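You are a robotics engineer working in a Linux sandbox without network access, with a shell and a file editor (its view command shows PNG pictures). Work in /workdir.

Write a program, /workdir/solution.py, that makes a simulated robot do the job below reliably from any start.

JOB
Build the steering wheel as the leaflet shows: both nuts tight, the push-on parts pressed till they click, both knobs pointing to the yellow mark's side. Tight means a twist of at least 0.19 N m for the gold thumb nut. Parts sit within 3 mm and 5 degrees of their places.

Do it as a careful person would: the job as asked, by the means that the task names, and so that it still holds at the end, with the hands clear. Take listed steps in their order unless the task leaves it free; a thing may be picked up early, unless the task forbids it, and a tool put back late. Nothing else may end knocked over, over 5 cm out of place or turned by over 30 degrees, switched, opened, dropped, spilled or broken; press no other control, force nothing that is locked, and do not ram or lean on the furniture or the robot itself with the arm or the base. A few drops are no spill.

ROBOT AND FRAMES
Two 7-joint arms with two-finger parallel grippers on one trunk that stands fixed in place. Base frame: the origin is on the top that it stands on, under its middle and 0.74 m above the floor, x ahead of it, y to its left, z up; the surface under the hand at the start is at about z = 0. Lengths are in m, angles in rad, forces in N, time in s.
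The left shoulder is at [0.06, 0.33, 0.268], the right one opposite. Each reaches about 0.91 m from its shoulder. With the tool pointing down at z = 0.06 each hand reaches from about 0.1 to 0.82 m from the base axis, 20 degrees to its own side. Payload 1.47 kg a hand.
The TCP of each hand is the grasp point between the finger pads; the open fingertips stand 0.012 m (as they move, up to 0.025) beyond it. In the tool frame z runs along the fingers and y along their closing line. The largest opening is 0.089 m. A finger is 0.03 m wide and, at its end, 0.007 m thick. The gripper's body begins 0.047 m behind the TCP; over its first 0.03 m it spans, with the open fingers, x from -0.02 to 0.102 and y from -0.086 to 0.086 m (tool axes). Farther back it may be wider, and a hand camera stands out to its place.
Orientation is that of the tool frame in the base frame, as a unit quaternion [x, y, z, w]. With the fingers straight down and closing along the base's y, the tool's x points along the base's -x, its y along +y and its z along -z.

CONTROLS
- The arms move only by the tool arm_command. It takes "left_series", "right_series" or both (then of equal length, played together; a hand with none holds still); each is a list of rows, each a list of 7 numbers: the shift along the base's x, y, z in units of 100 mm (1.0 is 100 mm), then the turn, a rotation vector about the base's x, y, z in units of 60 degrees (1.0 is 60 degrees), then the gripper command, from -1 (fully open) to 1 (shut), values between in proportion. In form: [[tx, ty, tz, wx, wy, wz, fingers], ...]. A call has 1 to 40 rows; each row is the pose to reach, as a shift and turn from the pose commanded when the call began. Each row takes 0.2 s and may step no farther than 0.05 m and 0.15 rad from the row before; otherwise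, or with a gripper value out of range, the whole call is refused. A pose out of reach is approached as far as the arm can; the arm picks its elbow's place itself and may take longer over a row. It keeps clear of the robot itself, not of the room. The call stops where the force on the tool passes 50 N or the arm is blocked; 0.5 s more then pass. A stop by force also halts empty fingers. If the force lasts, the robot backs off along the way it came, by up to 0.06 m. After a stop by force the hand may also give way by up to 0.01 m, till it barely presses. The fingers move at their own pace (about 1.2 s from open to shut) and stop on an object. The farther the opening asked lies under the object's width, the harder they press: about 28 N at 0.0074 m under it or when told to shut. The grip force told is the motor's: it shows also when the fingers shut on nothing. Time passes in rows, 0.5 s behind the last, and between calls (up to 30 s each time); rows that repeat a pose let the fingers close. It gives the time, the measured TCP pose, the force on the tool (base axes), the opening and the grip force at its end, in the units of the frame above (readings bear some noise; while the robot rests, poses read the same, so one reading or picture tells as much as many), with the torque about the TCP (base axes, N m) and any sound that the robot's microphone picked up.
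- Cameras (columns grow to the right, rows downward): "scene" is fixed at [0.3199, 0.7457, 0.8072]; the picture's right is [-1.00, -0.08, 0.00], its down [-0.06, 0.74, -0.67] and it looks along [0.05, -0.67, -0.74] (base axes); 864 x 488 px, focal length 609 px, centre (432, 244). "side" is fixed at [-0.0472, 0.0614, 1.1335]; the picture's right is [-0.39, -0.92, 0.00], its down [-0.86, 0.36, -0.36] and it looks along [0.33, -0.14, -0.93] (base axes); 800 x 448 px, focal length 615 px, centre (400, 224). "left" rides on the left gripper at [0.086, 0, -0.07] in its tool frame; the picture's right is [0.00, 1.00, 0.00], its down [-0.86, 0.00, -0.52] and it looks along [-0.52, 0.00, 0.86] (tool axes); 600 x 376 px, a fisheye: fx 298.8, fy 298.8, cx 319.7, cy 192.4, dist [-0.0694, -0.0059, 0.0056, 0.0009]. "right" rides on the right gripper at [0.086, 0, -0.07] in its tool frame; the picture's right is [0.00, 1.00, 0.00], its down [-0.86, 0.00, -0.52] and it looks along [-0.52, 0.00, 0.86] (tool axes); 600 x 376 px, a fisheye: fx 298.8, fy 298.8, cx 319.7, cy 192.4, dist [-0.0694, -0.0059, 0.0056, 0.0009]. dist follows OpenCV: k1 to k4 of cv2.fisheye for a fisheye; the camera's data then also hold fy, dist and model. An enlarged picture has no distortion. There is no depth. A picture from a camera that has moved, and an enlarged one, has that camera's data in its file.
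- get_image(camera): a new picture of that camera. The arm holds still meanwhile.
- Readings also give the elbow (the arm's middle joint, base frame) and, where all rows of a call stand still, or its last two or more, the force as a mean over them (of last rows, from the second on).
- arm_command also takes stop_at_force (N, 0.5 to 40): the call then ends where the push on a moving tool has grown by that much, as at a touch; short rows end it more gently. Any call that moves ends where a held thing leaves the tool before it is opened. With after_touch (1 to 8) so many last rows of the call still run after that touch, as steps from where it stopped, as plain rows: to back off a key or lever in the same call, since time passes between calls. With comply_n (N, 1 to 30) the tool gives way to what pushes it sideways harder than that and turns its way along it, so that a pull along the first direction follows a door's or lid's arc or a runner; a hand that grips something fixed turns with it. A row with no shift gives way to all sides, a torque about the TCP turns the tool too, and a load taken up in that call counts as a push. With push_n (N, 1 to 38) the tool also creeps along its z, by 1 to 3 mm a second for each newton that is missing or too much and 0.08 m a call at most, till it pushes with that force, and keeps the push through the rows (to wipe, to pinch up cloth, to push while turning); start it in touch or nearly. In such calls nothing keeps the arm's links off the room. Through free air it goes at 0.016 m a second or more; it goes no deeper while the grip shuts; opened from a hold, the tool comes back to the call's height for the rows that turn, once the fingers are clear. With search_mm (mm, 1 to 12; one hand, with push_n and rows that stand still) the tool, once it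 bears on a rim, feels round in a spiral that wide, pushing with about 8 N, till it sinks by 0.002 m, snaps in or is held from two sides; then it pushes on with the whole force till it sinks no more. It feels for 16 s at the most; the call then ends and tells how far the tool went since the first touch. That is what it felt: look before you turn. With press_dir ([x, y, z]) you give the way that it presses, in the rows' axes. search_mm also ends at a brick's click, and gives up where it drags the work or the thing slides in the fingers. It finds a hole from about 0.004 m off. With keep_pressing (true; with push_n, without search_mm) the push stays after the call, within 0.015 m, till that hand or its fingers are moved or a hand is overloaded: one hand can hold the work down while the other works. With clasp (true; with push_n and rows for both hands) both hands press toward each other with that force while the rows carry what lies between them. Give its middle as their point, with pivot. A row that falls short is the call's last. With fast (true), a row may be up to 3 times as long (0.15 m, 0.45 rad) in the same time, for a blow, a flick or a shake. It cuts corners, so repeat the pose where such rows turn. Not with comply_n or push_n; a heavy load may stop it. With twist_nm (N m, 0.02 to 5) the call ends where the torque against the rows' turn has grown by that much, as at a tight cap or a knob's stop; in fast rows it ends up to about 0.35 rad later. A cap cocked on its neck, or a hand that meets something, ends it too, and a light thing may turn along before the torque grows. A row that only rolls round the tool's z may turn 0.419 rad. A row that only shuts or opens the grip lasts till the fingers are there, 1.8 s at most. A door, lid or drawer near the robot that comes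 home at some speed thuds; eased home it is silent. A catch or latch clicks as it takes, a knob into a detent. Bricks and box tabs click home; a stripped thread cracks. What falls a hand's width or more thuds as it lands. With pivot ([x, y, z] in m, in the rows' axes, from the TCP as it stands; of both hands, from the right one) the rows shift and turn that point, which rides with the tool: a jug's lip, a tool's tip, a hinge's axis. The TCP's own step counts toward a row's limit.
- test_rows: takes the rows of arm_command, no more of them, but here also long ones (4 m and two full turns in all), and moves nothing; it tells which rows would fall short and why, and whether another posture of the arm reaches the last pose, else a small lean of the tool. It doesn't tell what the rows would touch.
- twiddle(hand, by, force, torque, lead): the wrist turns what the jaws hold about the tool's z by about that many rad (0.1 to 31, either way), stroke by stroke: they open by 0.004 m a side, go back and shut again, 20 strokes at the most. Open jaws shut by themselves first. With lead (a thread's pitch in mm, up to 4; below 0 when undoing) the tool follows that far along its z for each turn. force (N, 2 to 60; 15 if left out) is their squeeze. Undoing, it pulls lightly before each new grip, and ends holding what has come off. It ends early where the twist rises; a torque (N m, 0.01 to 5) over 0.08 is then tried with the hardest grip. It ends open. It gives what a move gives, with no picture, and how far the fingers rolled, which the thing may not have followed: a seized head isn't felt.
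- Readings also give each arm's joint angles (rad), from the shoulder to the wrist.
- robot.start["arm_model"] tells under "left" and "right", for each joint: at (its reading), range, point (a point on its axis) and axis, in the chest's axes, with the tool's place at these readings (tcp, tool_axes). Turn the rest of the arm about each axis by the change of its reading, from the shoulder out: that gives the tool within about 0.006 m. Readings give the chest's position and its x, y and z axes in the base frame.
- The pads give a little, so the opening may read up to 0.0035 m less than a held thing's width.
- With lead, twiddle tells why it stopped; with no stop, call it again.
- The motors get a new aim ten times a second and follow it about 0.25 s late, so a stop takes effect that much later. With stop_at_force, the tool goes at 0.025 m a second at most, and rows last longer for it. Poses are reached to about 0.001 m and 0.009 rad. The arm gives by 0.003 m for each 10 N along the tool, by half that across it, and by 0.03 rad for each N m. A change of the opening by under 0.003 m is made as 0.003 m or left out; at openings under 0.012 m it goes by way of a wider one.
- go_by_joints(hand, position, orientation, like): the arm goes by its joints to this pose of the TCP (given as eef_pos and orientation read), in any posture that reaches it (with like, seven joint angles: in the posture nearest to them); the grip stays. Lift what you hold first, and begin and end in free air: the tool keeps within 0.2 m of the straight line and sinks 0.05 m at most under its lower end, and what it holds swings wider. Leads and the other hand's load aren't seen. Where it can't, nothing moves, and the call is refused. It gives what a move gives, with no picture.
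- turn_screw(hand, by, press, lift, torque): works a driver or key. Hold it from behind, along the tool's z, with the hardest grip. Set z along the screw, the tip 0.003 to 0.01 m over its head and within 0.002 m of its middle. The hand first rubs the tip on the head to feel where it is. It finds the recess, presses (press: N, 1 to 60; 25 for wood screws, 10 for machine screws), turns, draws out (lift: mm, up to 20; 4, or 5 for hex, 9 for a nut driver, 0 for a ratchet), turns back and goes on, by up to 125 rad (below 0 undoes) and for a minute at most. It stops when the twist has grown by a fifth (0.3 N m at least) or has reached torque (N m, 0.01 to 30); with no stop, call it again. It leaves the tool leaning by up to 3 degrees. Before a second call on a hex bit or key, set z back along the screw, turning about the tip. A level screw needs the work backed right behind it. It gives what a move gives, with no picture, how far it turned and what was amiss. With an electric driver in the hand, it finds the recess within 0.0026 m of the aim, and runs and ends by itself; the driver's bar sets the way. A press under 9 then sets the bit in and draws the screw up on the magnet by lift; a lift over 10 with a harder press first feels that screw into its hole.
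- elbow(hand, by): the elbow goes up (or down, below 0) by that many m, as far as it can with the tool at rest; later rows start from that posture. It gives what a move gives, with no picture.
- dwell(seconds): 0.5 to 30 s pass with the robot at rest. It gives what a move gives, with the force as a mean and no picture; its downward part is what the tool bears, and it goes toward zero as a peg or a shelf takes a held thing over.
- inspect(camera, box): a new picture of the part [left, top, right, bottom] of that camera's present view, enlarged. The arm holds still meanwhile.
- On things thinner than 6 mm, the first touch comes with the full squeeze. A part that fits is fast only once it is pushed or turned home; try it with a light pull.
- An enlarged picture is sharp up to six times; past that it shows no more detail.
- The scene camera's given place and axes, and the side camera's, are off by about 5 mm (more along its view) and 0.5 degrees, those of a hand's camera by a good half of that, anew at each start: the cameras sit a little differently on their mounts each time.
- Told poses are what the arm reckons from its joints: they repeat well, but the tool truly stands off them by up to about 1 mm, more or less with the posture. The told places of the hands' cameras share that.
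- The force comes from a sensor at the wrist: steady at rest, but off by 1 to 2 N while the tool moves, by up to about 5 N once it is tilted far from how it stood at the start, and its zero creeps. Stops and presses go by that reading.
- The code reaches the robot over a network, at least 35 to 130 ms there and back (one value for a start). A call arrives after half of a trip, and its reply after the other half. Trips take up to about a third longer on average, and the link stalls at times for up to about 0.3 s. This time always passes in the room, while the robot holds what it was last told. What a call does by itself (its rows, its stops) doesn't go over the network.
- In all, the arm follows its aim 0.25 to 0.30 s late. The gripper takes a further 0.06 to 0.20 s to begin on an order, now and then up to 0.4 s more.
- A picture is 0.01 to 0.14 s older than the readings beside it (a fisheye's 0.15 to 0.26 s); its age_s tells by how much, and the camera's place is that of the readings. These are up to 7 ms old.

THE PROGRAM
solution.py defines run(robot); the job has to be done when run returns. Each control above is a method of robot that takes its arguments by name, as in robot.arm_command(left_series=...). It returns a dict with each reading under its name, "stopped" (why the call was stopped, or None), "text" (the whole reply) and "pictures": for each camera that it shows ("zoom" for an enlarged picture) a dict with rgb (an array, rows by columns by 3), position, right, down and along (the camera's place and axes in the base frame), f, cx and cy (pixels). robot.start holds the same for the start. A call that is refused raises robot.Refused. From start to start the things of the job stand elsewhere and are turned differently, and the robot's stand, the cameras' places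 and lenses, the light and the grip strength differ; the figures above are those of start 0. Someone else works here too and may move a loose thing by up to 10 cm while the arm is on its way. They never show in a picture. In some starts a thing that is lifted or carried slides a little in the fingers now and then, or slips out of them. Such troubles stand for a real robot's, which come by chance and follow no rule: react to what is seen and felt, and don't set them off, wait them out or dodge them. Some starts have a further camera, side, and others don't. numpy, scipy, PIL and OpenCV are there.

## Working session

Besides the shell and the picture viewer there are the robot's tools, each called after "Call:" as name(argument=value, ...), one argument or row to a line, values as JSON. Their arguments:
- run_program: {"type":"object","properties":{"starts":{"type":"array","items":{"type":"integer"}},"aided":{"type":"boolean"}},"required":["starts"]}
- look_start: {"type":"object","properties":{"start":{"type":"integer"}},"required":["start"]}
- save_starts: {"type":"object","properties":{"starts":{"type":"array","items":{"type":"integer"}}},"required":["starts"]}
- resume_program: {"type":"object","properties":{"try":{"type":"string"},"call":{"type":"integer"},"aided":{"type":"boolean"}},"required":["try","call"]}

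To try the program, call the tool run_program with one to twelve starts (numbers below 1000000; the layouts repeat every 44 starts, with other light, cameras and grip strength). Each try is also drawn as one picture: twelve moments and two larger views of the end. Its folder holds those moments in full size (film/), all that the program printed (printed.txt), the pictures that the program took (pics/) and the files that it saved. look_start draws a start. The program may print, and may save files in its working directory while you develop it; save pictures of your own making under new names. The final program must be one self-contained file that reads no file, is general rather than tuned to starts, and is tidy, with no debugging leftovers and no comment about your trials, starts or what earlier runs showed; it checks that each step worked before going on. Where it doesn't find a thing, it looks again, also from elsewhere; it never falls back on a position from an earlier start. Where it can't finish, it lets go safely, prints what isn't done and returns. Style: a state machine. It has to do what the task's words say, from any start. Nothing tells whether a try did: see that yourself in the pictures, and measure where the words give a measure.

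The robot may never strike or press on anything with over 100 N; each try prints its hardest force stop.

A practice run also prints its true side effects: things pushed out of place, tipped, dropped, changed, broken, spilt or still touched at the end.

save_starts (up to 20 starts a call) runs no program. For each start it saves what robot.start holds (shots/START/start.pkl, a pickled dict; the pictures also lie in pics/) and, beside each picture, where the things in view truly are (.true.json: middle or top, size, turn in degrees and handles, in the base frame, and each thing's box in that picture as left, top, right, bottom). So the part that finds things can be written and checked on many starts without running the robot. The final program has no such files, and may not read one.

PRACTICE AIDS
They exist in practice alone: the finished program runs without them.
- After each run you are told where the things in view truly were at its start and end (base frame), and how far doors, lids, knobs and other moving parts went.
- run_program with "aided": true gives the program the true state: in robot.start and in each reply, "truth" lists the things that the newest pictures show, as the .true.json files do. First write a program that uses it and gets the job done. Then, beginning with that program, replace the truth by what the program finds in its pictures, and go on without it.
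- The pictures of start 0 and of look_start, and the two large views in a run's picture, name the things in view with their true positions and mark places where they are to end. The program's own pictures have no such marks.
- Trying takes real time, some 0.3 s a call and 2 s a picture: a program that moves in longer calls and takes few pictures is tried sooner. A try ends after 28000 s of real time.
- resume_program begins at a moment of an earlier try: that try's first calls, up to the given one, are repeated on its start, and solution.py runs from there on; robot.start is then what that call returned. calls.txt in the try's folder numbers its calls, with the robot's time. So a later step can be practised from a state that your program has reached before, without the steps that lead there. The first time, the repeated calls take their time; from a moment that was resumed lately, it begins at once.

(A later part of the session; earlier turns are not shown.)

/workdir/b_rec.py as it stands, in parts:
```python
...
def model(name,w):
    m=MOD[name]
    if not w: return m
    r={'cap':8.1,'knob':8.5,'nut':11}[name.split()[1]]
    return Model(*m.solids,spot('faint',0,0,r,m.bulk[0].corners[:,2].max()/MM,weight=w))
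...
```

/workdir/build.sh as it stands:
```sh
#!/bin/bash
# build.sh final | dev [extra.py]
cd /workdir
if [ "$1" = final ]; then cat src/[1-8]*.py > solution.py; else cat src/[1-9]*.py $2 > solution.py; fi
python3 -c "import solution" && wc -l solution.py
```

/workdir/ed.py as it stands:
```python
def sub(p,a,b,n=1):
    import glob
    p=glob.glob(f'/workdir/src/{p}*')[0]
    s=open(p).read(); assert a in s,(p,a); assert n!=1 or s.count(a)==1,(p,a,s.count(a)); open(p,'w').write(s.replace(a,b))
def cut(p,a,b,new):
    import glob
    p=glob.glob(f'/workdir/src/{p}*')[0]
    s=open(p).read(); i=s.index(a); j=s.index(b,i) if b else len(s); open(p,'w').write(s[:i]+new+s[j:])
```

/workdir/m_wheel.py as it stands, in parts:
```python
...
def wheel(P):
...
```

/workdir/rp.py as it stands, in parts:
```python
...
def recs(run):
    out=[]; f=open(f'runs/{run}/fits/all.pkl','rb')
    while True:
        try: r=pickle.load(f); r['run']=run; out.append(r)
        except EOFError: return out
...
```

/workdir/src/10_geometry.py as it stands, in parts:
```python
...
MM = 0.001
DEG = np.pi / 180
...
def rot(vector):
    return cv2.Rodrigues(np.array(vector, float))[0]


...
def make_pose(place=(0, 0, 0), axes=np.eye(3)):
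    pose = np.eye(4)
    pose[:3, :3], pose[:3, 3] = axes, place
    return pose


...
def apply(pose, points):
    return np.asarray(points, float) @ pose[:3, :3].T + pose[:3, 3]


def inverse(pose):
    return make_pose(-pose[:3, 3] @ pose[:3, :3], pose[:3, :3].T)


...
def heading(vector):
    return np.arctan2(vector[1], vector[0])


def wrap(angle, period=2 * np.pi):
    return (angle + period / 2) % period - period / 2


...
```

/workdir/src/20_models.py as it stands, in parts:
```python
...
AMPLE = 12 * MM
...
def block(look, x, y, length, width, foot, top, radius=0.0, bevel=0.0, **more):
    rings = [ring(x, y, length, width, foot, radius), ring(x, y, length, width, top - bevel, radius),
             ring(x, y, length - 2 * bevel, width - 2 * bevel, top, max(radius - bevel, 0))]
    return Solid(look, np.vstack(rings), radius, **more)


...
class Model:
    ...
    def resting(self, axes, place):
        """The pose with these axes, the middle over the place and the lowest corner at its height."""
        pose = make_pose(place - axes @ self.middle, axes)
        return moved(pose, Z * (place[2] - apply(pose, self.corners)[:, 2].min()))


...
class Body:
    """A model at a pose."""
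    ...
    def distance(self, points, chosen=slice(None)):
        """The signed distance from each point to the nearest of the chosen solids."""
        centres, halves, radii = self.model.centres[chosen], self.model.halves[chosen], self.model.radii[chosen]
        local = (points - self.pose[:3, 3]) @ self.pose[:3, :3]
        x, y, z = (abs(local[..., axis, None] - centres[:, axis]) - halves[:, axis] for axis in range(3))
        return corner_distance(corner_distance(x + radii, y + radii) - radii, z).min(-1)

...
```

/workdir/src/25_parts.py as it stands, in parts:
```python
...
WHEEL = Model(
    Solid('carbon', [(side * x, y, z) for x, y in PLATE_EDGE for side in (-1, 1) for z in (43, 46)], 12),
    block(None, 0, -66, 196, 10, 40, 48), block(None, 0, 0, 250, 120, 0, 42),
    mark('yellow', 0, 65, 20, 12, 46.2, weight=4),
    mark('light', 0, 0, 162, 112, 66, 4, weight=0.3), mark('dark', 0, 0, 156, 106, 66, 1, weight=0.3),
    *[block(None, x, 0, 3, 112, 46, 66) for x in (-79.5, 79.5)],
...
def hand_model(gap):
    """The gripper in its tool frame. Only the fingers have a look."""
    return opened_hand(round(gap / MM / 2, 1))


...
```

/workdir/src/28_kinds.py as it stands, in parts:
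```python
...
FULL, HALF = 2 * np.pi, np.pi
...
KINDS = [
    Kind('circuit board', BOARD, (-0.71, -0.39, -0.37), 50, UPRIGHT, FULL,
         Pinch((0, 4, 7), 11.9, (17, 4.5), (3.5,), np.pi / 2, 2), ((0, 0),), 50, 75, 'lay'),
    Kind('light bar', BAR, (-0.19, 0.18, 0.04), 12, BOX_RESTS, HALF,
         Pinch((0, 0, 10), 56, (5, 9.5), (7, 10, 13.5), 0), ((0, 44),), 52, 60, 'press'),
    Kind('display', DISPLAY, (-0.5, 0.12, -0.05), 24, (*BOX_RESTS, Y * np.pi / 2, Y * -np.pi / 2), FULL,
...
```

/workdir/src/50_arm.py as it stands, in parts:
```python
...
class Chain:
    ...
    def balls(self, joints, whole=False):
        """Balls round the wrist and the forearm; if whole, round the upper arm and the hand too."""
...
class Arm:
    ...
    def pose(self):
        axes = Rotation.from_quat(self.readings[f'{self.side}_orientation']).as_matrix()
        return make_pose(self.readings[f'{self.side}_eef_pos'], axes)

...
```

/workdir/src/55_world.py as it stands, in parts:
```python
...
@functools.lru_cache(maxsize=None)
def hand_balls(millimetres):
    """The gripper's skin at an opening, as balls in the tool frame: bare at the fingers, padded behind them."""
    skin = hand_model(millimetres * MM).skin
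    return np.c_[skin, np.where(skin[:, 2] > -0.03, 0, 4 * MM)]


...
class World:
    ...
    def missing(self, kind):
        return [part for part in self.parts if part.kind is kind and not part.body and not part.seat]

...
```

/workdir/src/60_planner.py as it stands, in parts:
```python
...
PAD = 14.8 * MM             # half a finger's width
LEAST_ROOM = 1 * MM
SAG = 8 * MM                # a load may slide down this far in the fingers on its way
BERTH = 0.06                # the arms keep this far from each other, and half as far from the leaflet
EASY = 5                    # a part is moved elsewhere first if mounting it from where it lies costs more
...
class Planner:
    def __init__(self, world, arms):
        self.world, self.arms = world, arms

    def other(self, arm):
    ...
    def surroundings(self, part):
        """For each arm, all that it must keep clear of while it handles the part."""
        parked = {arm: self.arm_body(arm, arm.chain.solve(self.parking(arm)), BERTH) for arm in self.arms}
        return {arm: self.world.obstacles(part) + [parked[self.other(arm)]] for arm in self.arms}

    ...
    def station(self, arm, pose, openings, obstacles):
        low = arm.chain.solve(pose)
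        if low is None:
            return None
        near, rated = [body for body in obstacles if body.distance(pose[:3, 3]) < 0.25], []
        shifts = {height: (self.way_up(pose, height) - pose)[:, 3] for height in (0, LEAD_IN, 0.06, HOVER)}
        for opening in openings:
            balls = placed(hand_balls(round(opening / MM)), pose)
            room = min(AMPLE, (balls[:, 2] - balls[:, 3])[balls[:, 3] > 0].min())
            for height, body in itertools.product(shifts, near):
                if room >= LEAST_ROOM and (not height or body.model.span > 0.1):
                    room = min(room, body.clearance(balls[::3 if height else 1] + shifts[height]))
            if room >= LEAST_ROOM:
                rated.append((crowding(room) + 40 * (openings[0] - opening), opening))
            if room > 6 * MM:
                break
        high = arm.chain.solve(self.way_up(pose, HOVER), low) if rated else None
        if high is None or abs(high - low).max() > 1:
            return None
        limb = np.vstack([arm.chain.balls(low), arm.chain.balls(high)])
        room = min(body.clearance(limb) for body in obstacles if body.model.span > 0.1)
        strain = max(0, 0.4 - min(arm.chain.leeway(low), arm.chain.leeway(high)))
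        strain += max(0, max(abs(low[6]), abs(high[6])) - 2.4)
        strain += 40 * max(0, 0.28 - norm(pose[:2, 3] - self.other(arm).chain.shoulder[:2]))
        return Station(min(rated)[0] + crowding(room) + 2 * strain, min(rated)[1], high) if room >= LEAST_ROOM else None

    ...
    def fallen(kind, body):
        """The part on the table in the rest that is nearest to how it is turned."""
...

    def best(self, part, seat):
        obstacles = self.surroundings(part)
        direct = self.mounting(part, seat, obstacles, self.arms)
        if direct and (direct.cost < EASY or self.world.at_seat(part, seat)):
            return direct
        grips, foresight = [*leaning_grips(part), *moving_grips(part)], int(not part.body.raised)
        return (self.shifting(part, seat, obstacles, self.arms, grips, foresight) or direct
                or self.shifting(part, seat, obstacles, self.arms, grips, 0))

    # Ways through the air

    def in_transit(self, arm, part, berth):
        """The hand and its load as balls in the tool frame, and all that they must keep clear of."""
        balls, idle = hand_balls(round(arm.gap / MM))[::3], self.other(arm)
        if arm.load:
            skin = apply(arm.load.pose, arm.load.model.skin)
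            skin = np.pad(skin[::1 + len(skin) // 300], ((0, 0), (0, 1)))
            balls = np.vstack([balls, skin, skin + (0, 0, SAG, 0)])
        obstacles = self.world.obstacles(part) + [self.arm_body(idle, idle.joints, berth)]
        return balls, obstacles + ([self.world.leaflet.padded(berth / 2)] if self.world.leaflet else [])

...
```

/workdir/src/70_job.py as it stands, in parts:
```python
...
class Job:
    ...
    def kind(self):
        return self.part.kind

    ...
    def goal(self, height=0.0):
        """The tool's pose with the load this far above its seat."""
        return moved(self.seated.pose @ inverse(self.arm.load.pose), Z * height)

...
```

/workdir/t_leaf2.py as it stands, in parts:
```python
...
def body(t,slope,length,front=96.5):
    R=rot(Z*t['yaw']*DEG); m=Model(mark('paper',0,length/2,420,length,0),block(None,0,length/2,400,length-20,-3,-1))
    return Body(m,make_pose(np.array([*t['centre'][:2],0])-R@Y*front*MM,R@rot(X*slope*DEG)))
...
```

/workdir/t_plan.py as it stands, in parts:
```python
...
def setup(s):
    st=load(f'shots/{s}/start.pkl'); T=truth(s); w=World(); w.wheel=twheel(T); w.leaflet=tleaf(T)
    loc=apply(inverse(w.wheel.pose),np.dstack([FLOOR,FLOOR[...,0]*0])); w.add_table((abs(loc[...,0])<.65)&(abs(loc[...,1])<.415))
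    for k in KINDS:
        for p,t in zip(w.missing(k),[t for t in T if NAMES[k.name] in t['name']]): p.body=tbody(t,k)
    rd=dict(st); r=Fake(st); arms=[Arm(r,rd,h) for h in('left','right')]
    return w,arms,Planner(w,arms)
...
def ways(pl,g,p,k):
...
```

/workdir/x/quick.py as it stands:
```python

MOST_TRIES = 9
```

```bash
cd /workdir && awk '/== PLAN hand grip/{f=1} f' runs/035_start66/log.txt | grep -v "hue fails" | sed 's/q\[[^]]*\]//' | cut -c1-160 | grep -v pinpoint | head -70; cat > leafmoves.py <<'E'
from rp import *
import os
for run in sorted(os.listdir('runs')):
    if run[:3] not in sys.argv[1:] or not os.path.exists(f'runs/{run}/fits/all.pkl'): continue
    last=None; out=[]
    for r in recs(run):
        for t in r['truth'] or []:
            if 'leaflet' in t['name']:
                c=np.array([*np.array(t['centre'][:2])*1e3,t['yaw']])
                if last is not None and abs(c-last).max()>1.5: out.append(f"#{r['call']} {r['state']} {c-last}")
                if last is None or abs(c-last).max()>1.5: last=c
    if out: print(run,*out[:4])
E
python3 leafmoves.py 029 030 031 032 033 034 035
```

```text
== PLAN hand grip (-118, 0) t996 real 3538
   plan right cost 3.1 turn None open 45 from [-95.3 -15. ] to [ 529.2 -280.    29.4] [-95.3 -15. ] 5.2s
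== APPROACH hand grip (-118, 0) t996 real 3543
    495 t1005 go_b0 r [508.2  19.2 119.3] y-95.1 l-15.0 g49.7 F[-1.4  0.  -0.1]  
      recognise #497 sh1.00 su0.91 ev190 hand grip [503.3 -23.3  10. ] y-5.6 t0.0 ERR [-1.7  1.7  0. ] y179.4 T0
    498 t1008 arm_1 r [508.4  19.5 119.4] y-95.2 l-14.9 g44.9 F[-1.1  0.3  0. ]  
    499 t1009 arm_2 r [507.5  21.5  64.2] y-95.6 l-15.1 g44.9 F[-1.2  0.3  0. ]  
      recognise #501 sh1.00 su0.87 ev153 hand grip [503.9 -23.1  10. ] y-5.6 t0.1 ERR [-1.1  1.9  0. ] y179.4 T0
== GRASP hand grip (-118, 0) t1010 real 3575
    503 t1012 arm_1 r [507.7  21.7  55.2] y-95.6 l-15.1 g44.9 F[-1.2  0.3  0.7]  
    504 t1014 arm_7 r [508.4  22.   28.9] y-95.6 l-15.1 g44.9 F[-1.4  0.2  0.7]  {'stop_at_force': 5}
    505 t1015 arm_1 r [508.7  22.   29.3] y-95.7 l-15.0 g27.9 F[-0.7  0.1  1.5]  
    506 t1016 arm_3 r [507.8  21.6  55. ] y-95.7 l-15.0 g27.9 F[-0.5  0.1 -0.4]  
== SET_DOWN hand grip (-118, 0) t1016 real 3590
    508 t1020 arm_15 r [ 528.8 -280.2   49.1] y-95.1 l-15.0 g27.9 F[-1.3 -0.1 -0.2]  
    509 t1022 arm_8 r [ 529.3 -279.6   29.4] y-95.1 l-14.9 g27.9 F[-1.3  0.4  0.7]  {'stop_at_force': 3} stopped in row 8 (right hand): the force on the tool ch
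    510 t1023 arm_1 r [ 529.3 -279.5   29.3] y-95.1 l-14.9 g40.0 F[-1.1  0.7  0.7]  
    511 t1025 arm_4 r [ 529.3 -280.   119.8] y-95.1 l-15.0 g40.0 F[-1.4  0.5  0.6]  
    512 t1026 arm_1 r [ 529.4 -279.9  119.6] y-95.1 l-15.0 g50.1 F[-1.   0.3  0.6]  
      recognise #514 sh1.00 su0.91 ev190 hand grip [ 523.9 -324.7   10. ] y-5.3 t0.0 ERR [-1.1  1.3  0. ] y179.7 T0
== PLAN hand grip (-118, 0) t1027 real 3625
   plan right cost 1.4 turn 3.141592653589793 open 44 from [84.7 -0. ] to [382.8  47.5  74.4] [177.1  -0. ] 0.0s
== APPROACH hand grip (-118, 0) t1027 real 3625
    515 t1032 go_b0 r [ 523.9 -324.4  118. ] y84.5 l-0.0 g50.1 F[-1.1  0.4  0.4]  
      recognise #517 sh1.00 su0.99 ev256 hand grip [ 525.4 -325.5   10. ] y-5.3 t0.0 ERR [0.4 0.5 0. ] y179.7 T0
    518 t1035 arm_1 r [ 523.9 -324.5  118.1] y84.6 l-0.0 g43.9 F[-1.   0.5  0.2]  
    519 t1036 arm_2 r [ 525.2 -325.5   63.1] y84.6 l-0.0 g43.9 F[-0.9  0.5  0.7]  
      recognise #521 sh1.00 su0.91 ev206 hand grip [ 525.2 -326.6   10. ] y-5.2 t0.0 ERR [ 0.2 -0.6  0. ] y179.8 T0
== GRASP hand grip (-118, 0) t1037 real 3649
    523 t1039 arm_1 r [ 525.  -326.9   54.4] y84.6 l-0.0 g43.9 F[-1.1  0.7  0.4]  
    524 t1041 arm_7 r [ 525.1 -326.7   28. ] y84.6 l-0.0 g43.9 F[-1.2  0.   0.5]  {'stop_at_force': 5}
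    525 t1042 arm_1 r [ 525.2 -326.7   28.3] y84.6 l-0.0 g27.9 F[-1.2  0.   0.3]  
    526 t1044 arm_3 r [ 524.6 -327.    54.2] y84.6 l-0.0 g27.9 F[-1.6  0.5 -0.2]  
== CARRY hand grip (-118, 0) t1044 real 3663
    528 t1049 arm_22 r [382.7  47.9  93.8] y177.0 l0.2 g28.9 F[-0.7  0.8  0.1]  
== ALIGN hand grip (-118, 0) t1049 real 3682
      in_fingers #530 sh1.00 su0.90 ev189 hand grip [381.1  48.   74.5] y86.9 t0.4 ERR [-0.9  0.  -1.5] y179.9 T0
    531 t1052 arm_1 r [383.8  47.9  95.1] y177.7 l0.7 g28.9 F[-1.1  0.9 -0.3]  
== INSERT hand grip (-118, 0) t1052 real 3694
    532 t1055 arm_14 r [383.9  48.2  75.8] y177.7 l0.7 g28.9 F[-1.1  0.9  1.2]  {'stop_at_force': 3} stopped in row 13 (right hand): the force on the tool chang
== FASTEN hand grip (-118, 0) t1055 real 3707
    533 t1056 arm_1 r [383.9  48.2  75.7] y177.7 l0.7 g33.1 F[-1.   0.9  0.7]  
    534 t1057 arm_1 r [383.8  48.1 105.8] y177.7 l0.7 g33.1 F[-1.1  0.5 -0.3]  
    535 t1057 arm_1 r [383.7  47.9 115.4] y177.7 l0.7 g33.1 F[-0.3  1.2 -0.2]  
== CHECK hand grip (-118, 0) t1057 real 3714
    536 t1059 arm_1 r [383.7  48.  115.4] y177.7 l0.7 g50.1 F[-0.8  0.9 -0.2]  
      settle #538 sh1.00 su0.83 ev163 hand grip [382.6  48.8  57.2] y87.4 t1.6 ERR [-0.4  0.8  0.2] y179.4 T0
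== PRESS hand grip (-118, 0) t1060 real 3721
    539 t1062 arm_1 r [383.5  48.1 115.4] y177.7 l0.7 g0.0 F[-1.   0.7  0.2]  
    540 t1063 arm_2 r [381.2  48.7 101.8] y177.7 l0.2 g0.0 F[-1.3  0.8  0.4]  
    541 t1065 arm_9 r [381.1  49.2  91.8] y177.7 l0.2 g0.0 F[-1.2  0.4  1. ]  {'stop_at_force': 3} stopped in row 8 (right hand): the force on the tool changed 
    542 t1066 arm_3 r [381.2  49.3  91.4] y177.6 l0.7 g0.0 F[-2.8 -1.7 20.3]  {'push_n': 20}
    543 t1068 arm_3 r [381.3  48.6  90.4] y177.7 l0.4 g0.0 F[-3.3 -3.  32.1]  {'push_n': 30} heard: snap
    544 t1068 arm_1 r [376.8  43.6 101.2] y177.6 l0.0 g0.0 F[-1.1  0.7  0.4]  
    545 t1069 arm_1 r [376.3  43.2 121.1] y177.6 l-0.1 g0.0 F[-1.2  0.5  0.5]  
== CHECK hand grip (-118, 0) t1069 real 3757
    546 t1071 arm_1 r [376.6  43.2 121.1] y177.6 l0.0 g50.4 F[-1.1  0.4  0.2]  
      settle #548 sh1.00 su0.80 ev153 hand grip [382.9  48.1  57.9] y87.3 t2.5 ERR [-0.1  0.1  1.9] y179.3 T0
== CHOOSE hand grip (-118, 0) t1072 real 3765
== PLAN hand grip (118, 0) t1072 real 3765
   plan right cost 1.6 turn 3.141592653589793 open 44 from [101.1   0. ] to [ 371.7 -187.2   74.4] [177.6  -0. ] 0.0s
== APPROACH hand grip (118, 0) t1072 real 3765
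    549 t1075 go_b0 r [ 342.4 -374.4  118. ] y101.2 l0.0 g50.4 F[-1.   0.1  0.2]  
      recognise #551 sh1.00 su0.99 ev256 hand grip [ 341.2 -370.3   10. ] y11.1 t0.0 ERR [ 0.2 -0.3  0. ] y0.1 T0
    552 t1079 arm_1 r [ 341.5 -375.6  117.7] y101.2 l0.0 g44.5 F[-0.8  0.2  0.4]  
    553 t1080 arm_2 r [ 340.8 -369.9   63.2] y101.2 l-0.1 g44.5 F[-0.9  0.9  0.1]  
      recognise #555 sh1.00 su0.91 ev204 hand grip [ 340.8 -371.1   10. ] y11.1 t0.0 ERR [-0.2 -1.1  0. ] y0.1 T0
== GRASP hand grip (118, 0) t1081 real 3788
    557 t1083 arm_1 r [ 340.4 -371.4   54.4] y101.2 l-0.1 g44.5 F[-0.6  0.6  0.6]  
    558 t1085 arm_7 r [ 340.8 -371.2   28.6] y101.2 l-0.1 g44.5 F[-0.7  0.1  0.4]  {'stop_at_force': 5}
029_start20 #582 ALIGN [ -3. -21.   0.]
029_start23 #533 ALIGN [0. 2. 0.]
030_start18 #635 ALIGN [ 0.  9. -1.]
030_start26 #564 ALIGN [-14. 111. -10.]
032_start25 #694 ALIGN [ -3. -35.   3.]
032_start29 #616 ALIGN [1. 5. 0.]
032_start30 #360 ALIGN [ -49. -174.    7.] #383 APPROACH [6. 2. 2.] #392 APPROACH [10.  5.  2.] #401 APPROACH [7. 3. 2.]
032_start31 #452 APPROACH [ 2. -1.  1.] #465 ALIGN [-1.  6. -1.]
032_start32 #349 ALIGN [ -2. -14.  -1.]
033_start0 #700 ALIGN [-5. 19. -4.]
033_start10 #56 ALIGN [ -9. -86.   4.] #268 ALIGN [ 6. -2. -1.] #356 APPROACH [ 5. 17.  1.] #363 FIND [-30.  -8.  -7.]
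033_start2 #116 ALIGN [ 0. -3.  0.] #124 SET_DOWN [ 5.  2. -2.]
033_start4 #313 ALIGN [ 0. 21.  1.]
034_start49 #247 APPROACH [ 4. -2.  1.] #260 ALIGN [ 0. 16.  1.]
034_start52 #577 ALIGN [-4. 25. -3.]
034_start55 #85 APPROACH [ 6.  4. -2.]
034_start59 #135 ALIGN [ 1. -3.  0.]
034_start64 #496 ALIGN [ -2. -18.   0.]
035_start58 #548 ALIGN [ -80. -164.   17.] #583 ALIGN [-38. 197. -11.]
035_start67 #672 APPROACH [ 4. -4.  2.]
035_start69 #633 ALIGN [ -13. -132.   14.]
035_start73 #518 ALIGN [-1.  6.  0.] #596 ALIGN [1. 7. 0.]
035_start74 #359 ALIGN [ -53. -176.    9.] #382 APPROACH [4. 2. 1.] #448 APPROACH [-3. 17.  1.] #461 APPROACH [2. 0. 0.]
035_start75 #433 ALIGN [-5. 22. -1.]
```

```bash
cd /workdir && cat odd.sh; python3 - <<'E'
from t_plan import *
rows=[]
for s in range(34):
    w,arms,pl=setup(s)
    if not w.leaflet: continue
    F=Body(Model(block(None,0,96.5,420,193,0,50)),make_pose(w.leaflet.pose[:3,3],rot(Z*heading(w.leaflet.pose[:3,0]))))
    gap=F.distance(apply(w.wheel.pose,WHEEL.corners[WHEEL.corners[:,2]<.05])).min()
    for p in w.parts:
        if p.body:
            c=apply(p.body.pose,p.body.model.corners); rows.append((F.distance(c).min()*1e3,w.wheel.distance(c*(1,1,0)+Z*.044).min()*1e3,gap*1e3,s,p.kind.name,apply(inverse(F.pose),p.body.middle)[:2]*1e3))
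for r in sorted(rows,key=lambda r:r[0])[:22]: print('leaf %.0f wheel %.0f gully %.0f'%r[:3],*r[3:])
print(sorted({round(r[2]) for r in rows}))
E
```

```text
#!/bin/bash
# only the unusual sequences
python3 /workdir/seq.py "$@" | sed -E 's/^( survey [0-9]+s):.*/\1/' | grep -Ev "s: (p a )+g (set (p a )+g )*c al in (S )?f( [0-9]+ [0-9]+T)? ck( pr [0-9]+! ck)?$|: FIN$" | cut -c1-${W:-300}
leaf 23 wheel 89 gully 129 20 red cap [152.78 -32.69]
leaf 24 wheel 62 gully 111 31 thumb nut [-95.42 -35.66]
leaf 24 wheel 52 gully 131 27 hand grip [ 33.41 -52.61]
leaf 25 wheel 196 gully 120 23 hand grip [288.36  62.04]
leaf 27 wheel 175 gully 102 0 hand grip [295.93  31.83]
leaf 28 wheel 73 gully 122 10 thumb nut [-99.65 -39.76]
leaf 28 wheel 33 gully 99 22 hand grip [ 66.   -48.39]
leaf 29 wheel 87 gully 99 22 thumb nut [-99.83 -40.6 ]
leaf 29 wheel 26 gully 81 2 face plate [201.56 -91.4 ]
leaf 30 wheel 178 gully 98 6 face plate [324.79  81.33]
leaf 31 wheel 29 gully 123 8 display [-132.  -63.]
leaf 31 wheel 179 gully 98 6 light bar [-269.04   38.69]
leaf 32 wheel 227 gully 133 32 purple knob [-252.69   58.4 ]
leaf 33 wheel 272 gully 85 14 hand grip [-301.05   86.24]
leaf 33 wheel 248 gully 109 30 orange knob [253.03  96.42]
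leaf 35 wheel 71 gully 125 33 blue cap [-28.46 -44.52]
leaf 35 wheel 16 gully 109 30 display [-118.21  -65.09]
leaf 35 wheel 56 gully 115 12 thumb nut [ 46.51 -47.21]
leaf 36 wheel 56 gully 113 17 thumb nut [156.51 -47.75]
leaf 36 wheel 24 gully 95 19 hand grip [120.57 -94.44]
leaf 36 wheel 48 gully 101 13 green cap [-78.09 -45.9 ]
leaf 37 wheel 237 gully 122 10 red cap [256.08  93.47]
[76, 81, 85, 92, 95, 98, 99, 101, 102, 109, 111, 113, 115, 116, 118, 119, 120, 121, 122, 123, 125, 127, 129, 131, 133, 136]
```

```bash
cd /workdir && python3 - <<'E'
from ed import *
sub('55','''def hand_balls(millimetres):
    """The gripper's skin at an opening, as balls in the tool frame: bare at the fingers, padded behind them."""
    skin = hand_model(millimetres * MM).skin
    return np.c_[skin, np.where(skin[:, 2] > -0.03, 0, 4 * MM)]''','''def hand_balls(millimetres, padding):
    """The gripper's skin at an opening, as balls in the tool frame: bare at the fingers, padded behind them."""
    skin = hand_model(millimetres * MM).skin
    return np.c_[skin, np.where(skin[:, 2] > -0.03, 0, padding)]''')
sub('60',"""LEAST_ROOM = 1 * MM
""","""LEAST_ROOM = 1 * MM
PADDINGS = (4 * MM, 1 * MM, -2 * MM)        # round the gripper's body; the later ones are for tight spots
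""")
sub('60',"""        self.world, self.arms = world, arms
""","""        self.world, self.arms, self.padding = world, arms, PADDINGS[0]
""")
sub('60',"""hand_balls(round(opening / MM)), pose)
            room = min(AMPLE, (balls[:, 2] - balls[:, 3])[balls[:, 3] > 0].min())""","""hand_balls(round(opening / MM), self.padding), pose)
            room = min(AMPLE, (balls[:, 2] - balls[:, 3])[balls[:, 3] != 0].min())""")
sub('60',"""hand_balls(round(arm.gap / MM))[::3]""","""hand_balls(round(arm.gap / MM), PADDINGS[0])[::3]""")
sub('60',"""    def best(self, part, seat):
        obstacles = self.surroundings(part)
        direct""","""    def best(self, part, seat):
        \"\"\"The best next move for the part, with as much padding as there is room for; or None.\"\"\"
        for padding in PADDINGS:
            self.padding = padding
            way = self.next_move(part, seat)
            if way:
                return way
        return None

    def next_move(self, part, seat):
        obstacles = self.surroundings(part)
        direct""")
E
cat >> odd.sh <<'E'
python3 /workdir/leafmoves.py $(for r in "$@"; do echo ${r:0:3}; done | sort -u)
E
cat > t_gully.py <<'E'
from t_plan import *
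rng=np.random.default_rng(int(sys.argv[1])); t00=time.time(); n=0; pads=collections.Counter()
while time.time()-t00<480:
    s=int(rng.choice([22,2,14,6,13,19,30,9])); w,arms,pl=setup(s)
    F=Body(Model(block(None,0,96.5,420,193,0,50)),make_pose(w.leaflet.pose[:3,3],rot(Z*heading(w.leaflet.pose[:3,0]))))
    i=int(rng.choice([0,1,2,3,4,5,7,11,11])); k=KINDS[i]
    for p in w.parts:
        p.body=None
        if KINDS.index(p.kind)<i: p.seat=[x for x in p.kind.seats if x not in [q.seat for q in w.parts if q.kind is p.kind]][0]
    p=w.missing(k)[0]
    for _ in range(3000):
        rest=X*np.pi/2 if k.name=='light bar' and rng.random()<.6 else np.zeros(3)
        b=Body(k.model,k.model.resting(rot(Z*rng.uniform(0,FULL))@rot(rest),apply(F.pose,(rng.uniform(-.36,.36),rng.uniform(-.13,.15),0))))
        c=apply(b.pose,k.model.skin); a,d=F.distance(c).min(),w.wheel.distance(c*(1,1,0)+Z*.044).min()
        if .021<a<.032 and d>.014: break
    else: continue
    p.body=b; seat=k.seats[0]; n+=1; loc=apply(inverse(F.pose),b.middle)[:2]*1e3
    for it in range(4):
        g=pl.best(p,seat)
        if not g: print('NONE',it,s,k.name,loc,'yaw %.0f leaf %.0f wheel %.0f'%(wrap(heading(b.pose[:3,0])-heading(F.pose[:3,0]))/DEG,a*1e3,d*1e3),b.middle,flush=True); break
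        if it==0: pads[round(pl.padding*1e3)]+=1
        x=ways(pl,g,p,k)
        if 'NO' in x: print(x,it,s,k.name,loc,b.middle,flush=True)
        if g.turn is not None: break
        p.body=pl.fallen(k,Body(k.model,g.goal@inverse(g.grip)))
print(n,pads)
E
python3 t_plan.py 22 | tail -4; (python3 t_gully.py 1 > o1.txt 2>&1 & python3 t_gully.py 2 > o2.txt 2>&1; wait); cat o1.txt o2.txt | cut -c1-150 | tail -50
```

```text
   mount blue cap [ 0.25 -0.47  0.01] r c2.0 w19 op8 d0.23 lean -0>-0 0.3s 
   shift0 hand grip [ 0.51 -0.02  0.01] r c3.0 w29 op3 d0.55 lean -30>-30 14.3s 
   mount hand grip [ 0.53 -0.33  0.01] r c1.5 w28 op8 d0.47 lean 0>-0 0.0s 
   mount hand grip [ 0.34 -0.37  0.01] r c1.6 w28 op8 d0.28 lean -0>-0 0.0s
 NOROUTE-right nolow 0 13 orange knob [241.69 131.34] [ 0.71 -0.19  0.01]
NONE 0 19 display [-271.59  145.38] yaw 171 leaf 30 wheel 248 [0.72 0.17 0.01]
 NOROUTE-right nolow 0 13 hand grip [292.51 139.72] [ 0.72 -0.24  0.01]
NONE 0 6 hand grip [-259.08  138.36] yaw -162 leaf 22 wheel 208 [0.69 0.29 0.01]
 NOROUTE-right 0 2 hand grip [273.39  95.2 ] [ 0.61 -0.35  0.01]
NONE 0 2 hand grip [-255.99  129.31] yaw -175 leaf 28 wheel 182 [0.68 0.17 0.01]
NONE 0 2 face plate [294.49 125.01] yaw -94 leaf 25 wheel 200 [ 0.64 -0.38  0.01]
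357 Counter({4: 347, 1: 4, -2: 2})
 NOROUTE-left nolow 0 19 light bar [-268.05  138.56] [0.72 0.17 0.01]
NONE 0 14 face plate [295.68 101.36] yaw -86 leaf 25 wheel 111 [ 0.62 -0.32  0.01]
 NOROUTE-right nolow 0 9 hand grip [292.12 142.05] [ 0.67 -0.23  0.01]
NONE 0 14 face plate [-315.82  135.28] yaw -177 leaf 23 wheel 267 [0.73 0.29 0.01]
432 Counter({4: 425, 1: 3, -2: 2})
```

```bash
cd /workdir && ./build.sh dev x/quick.py && awk 'length>120' src/[1-8]*.py | head -3
```

```text
2230 solution.py
```

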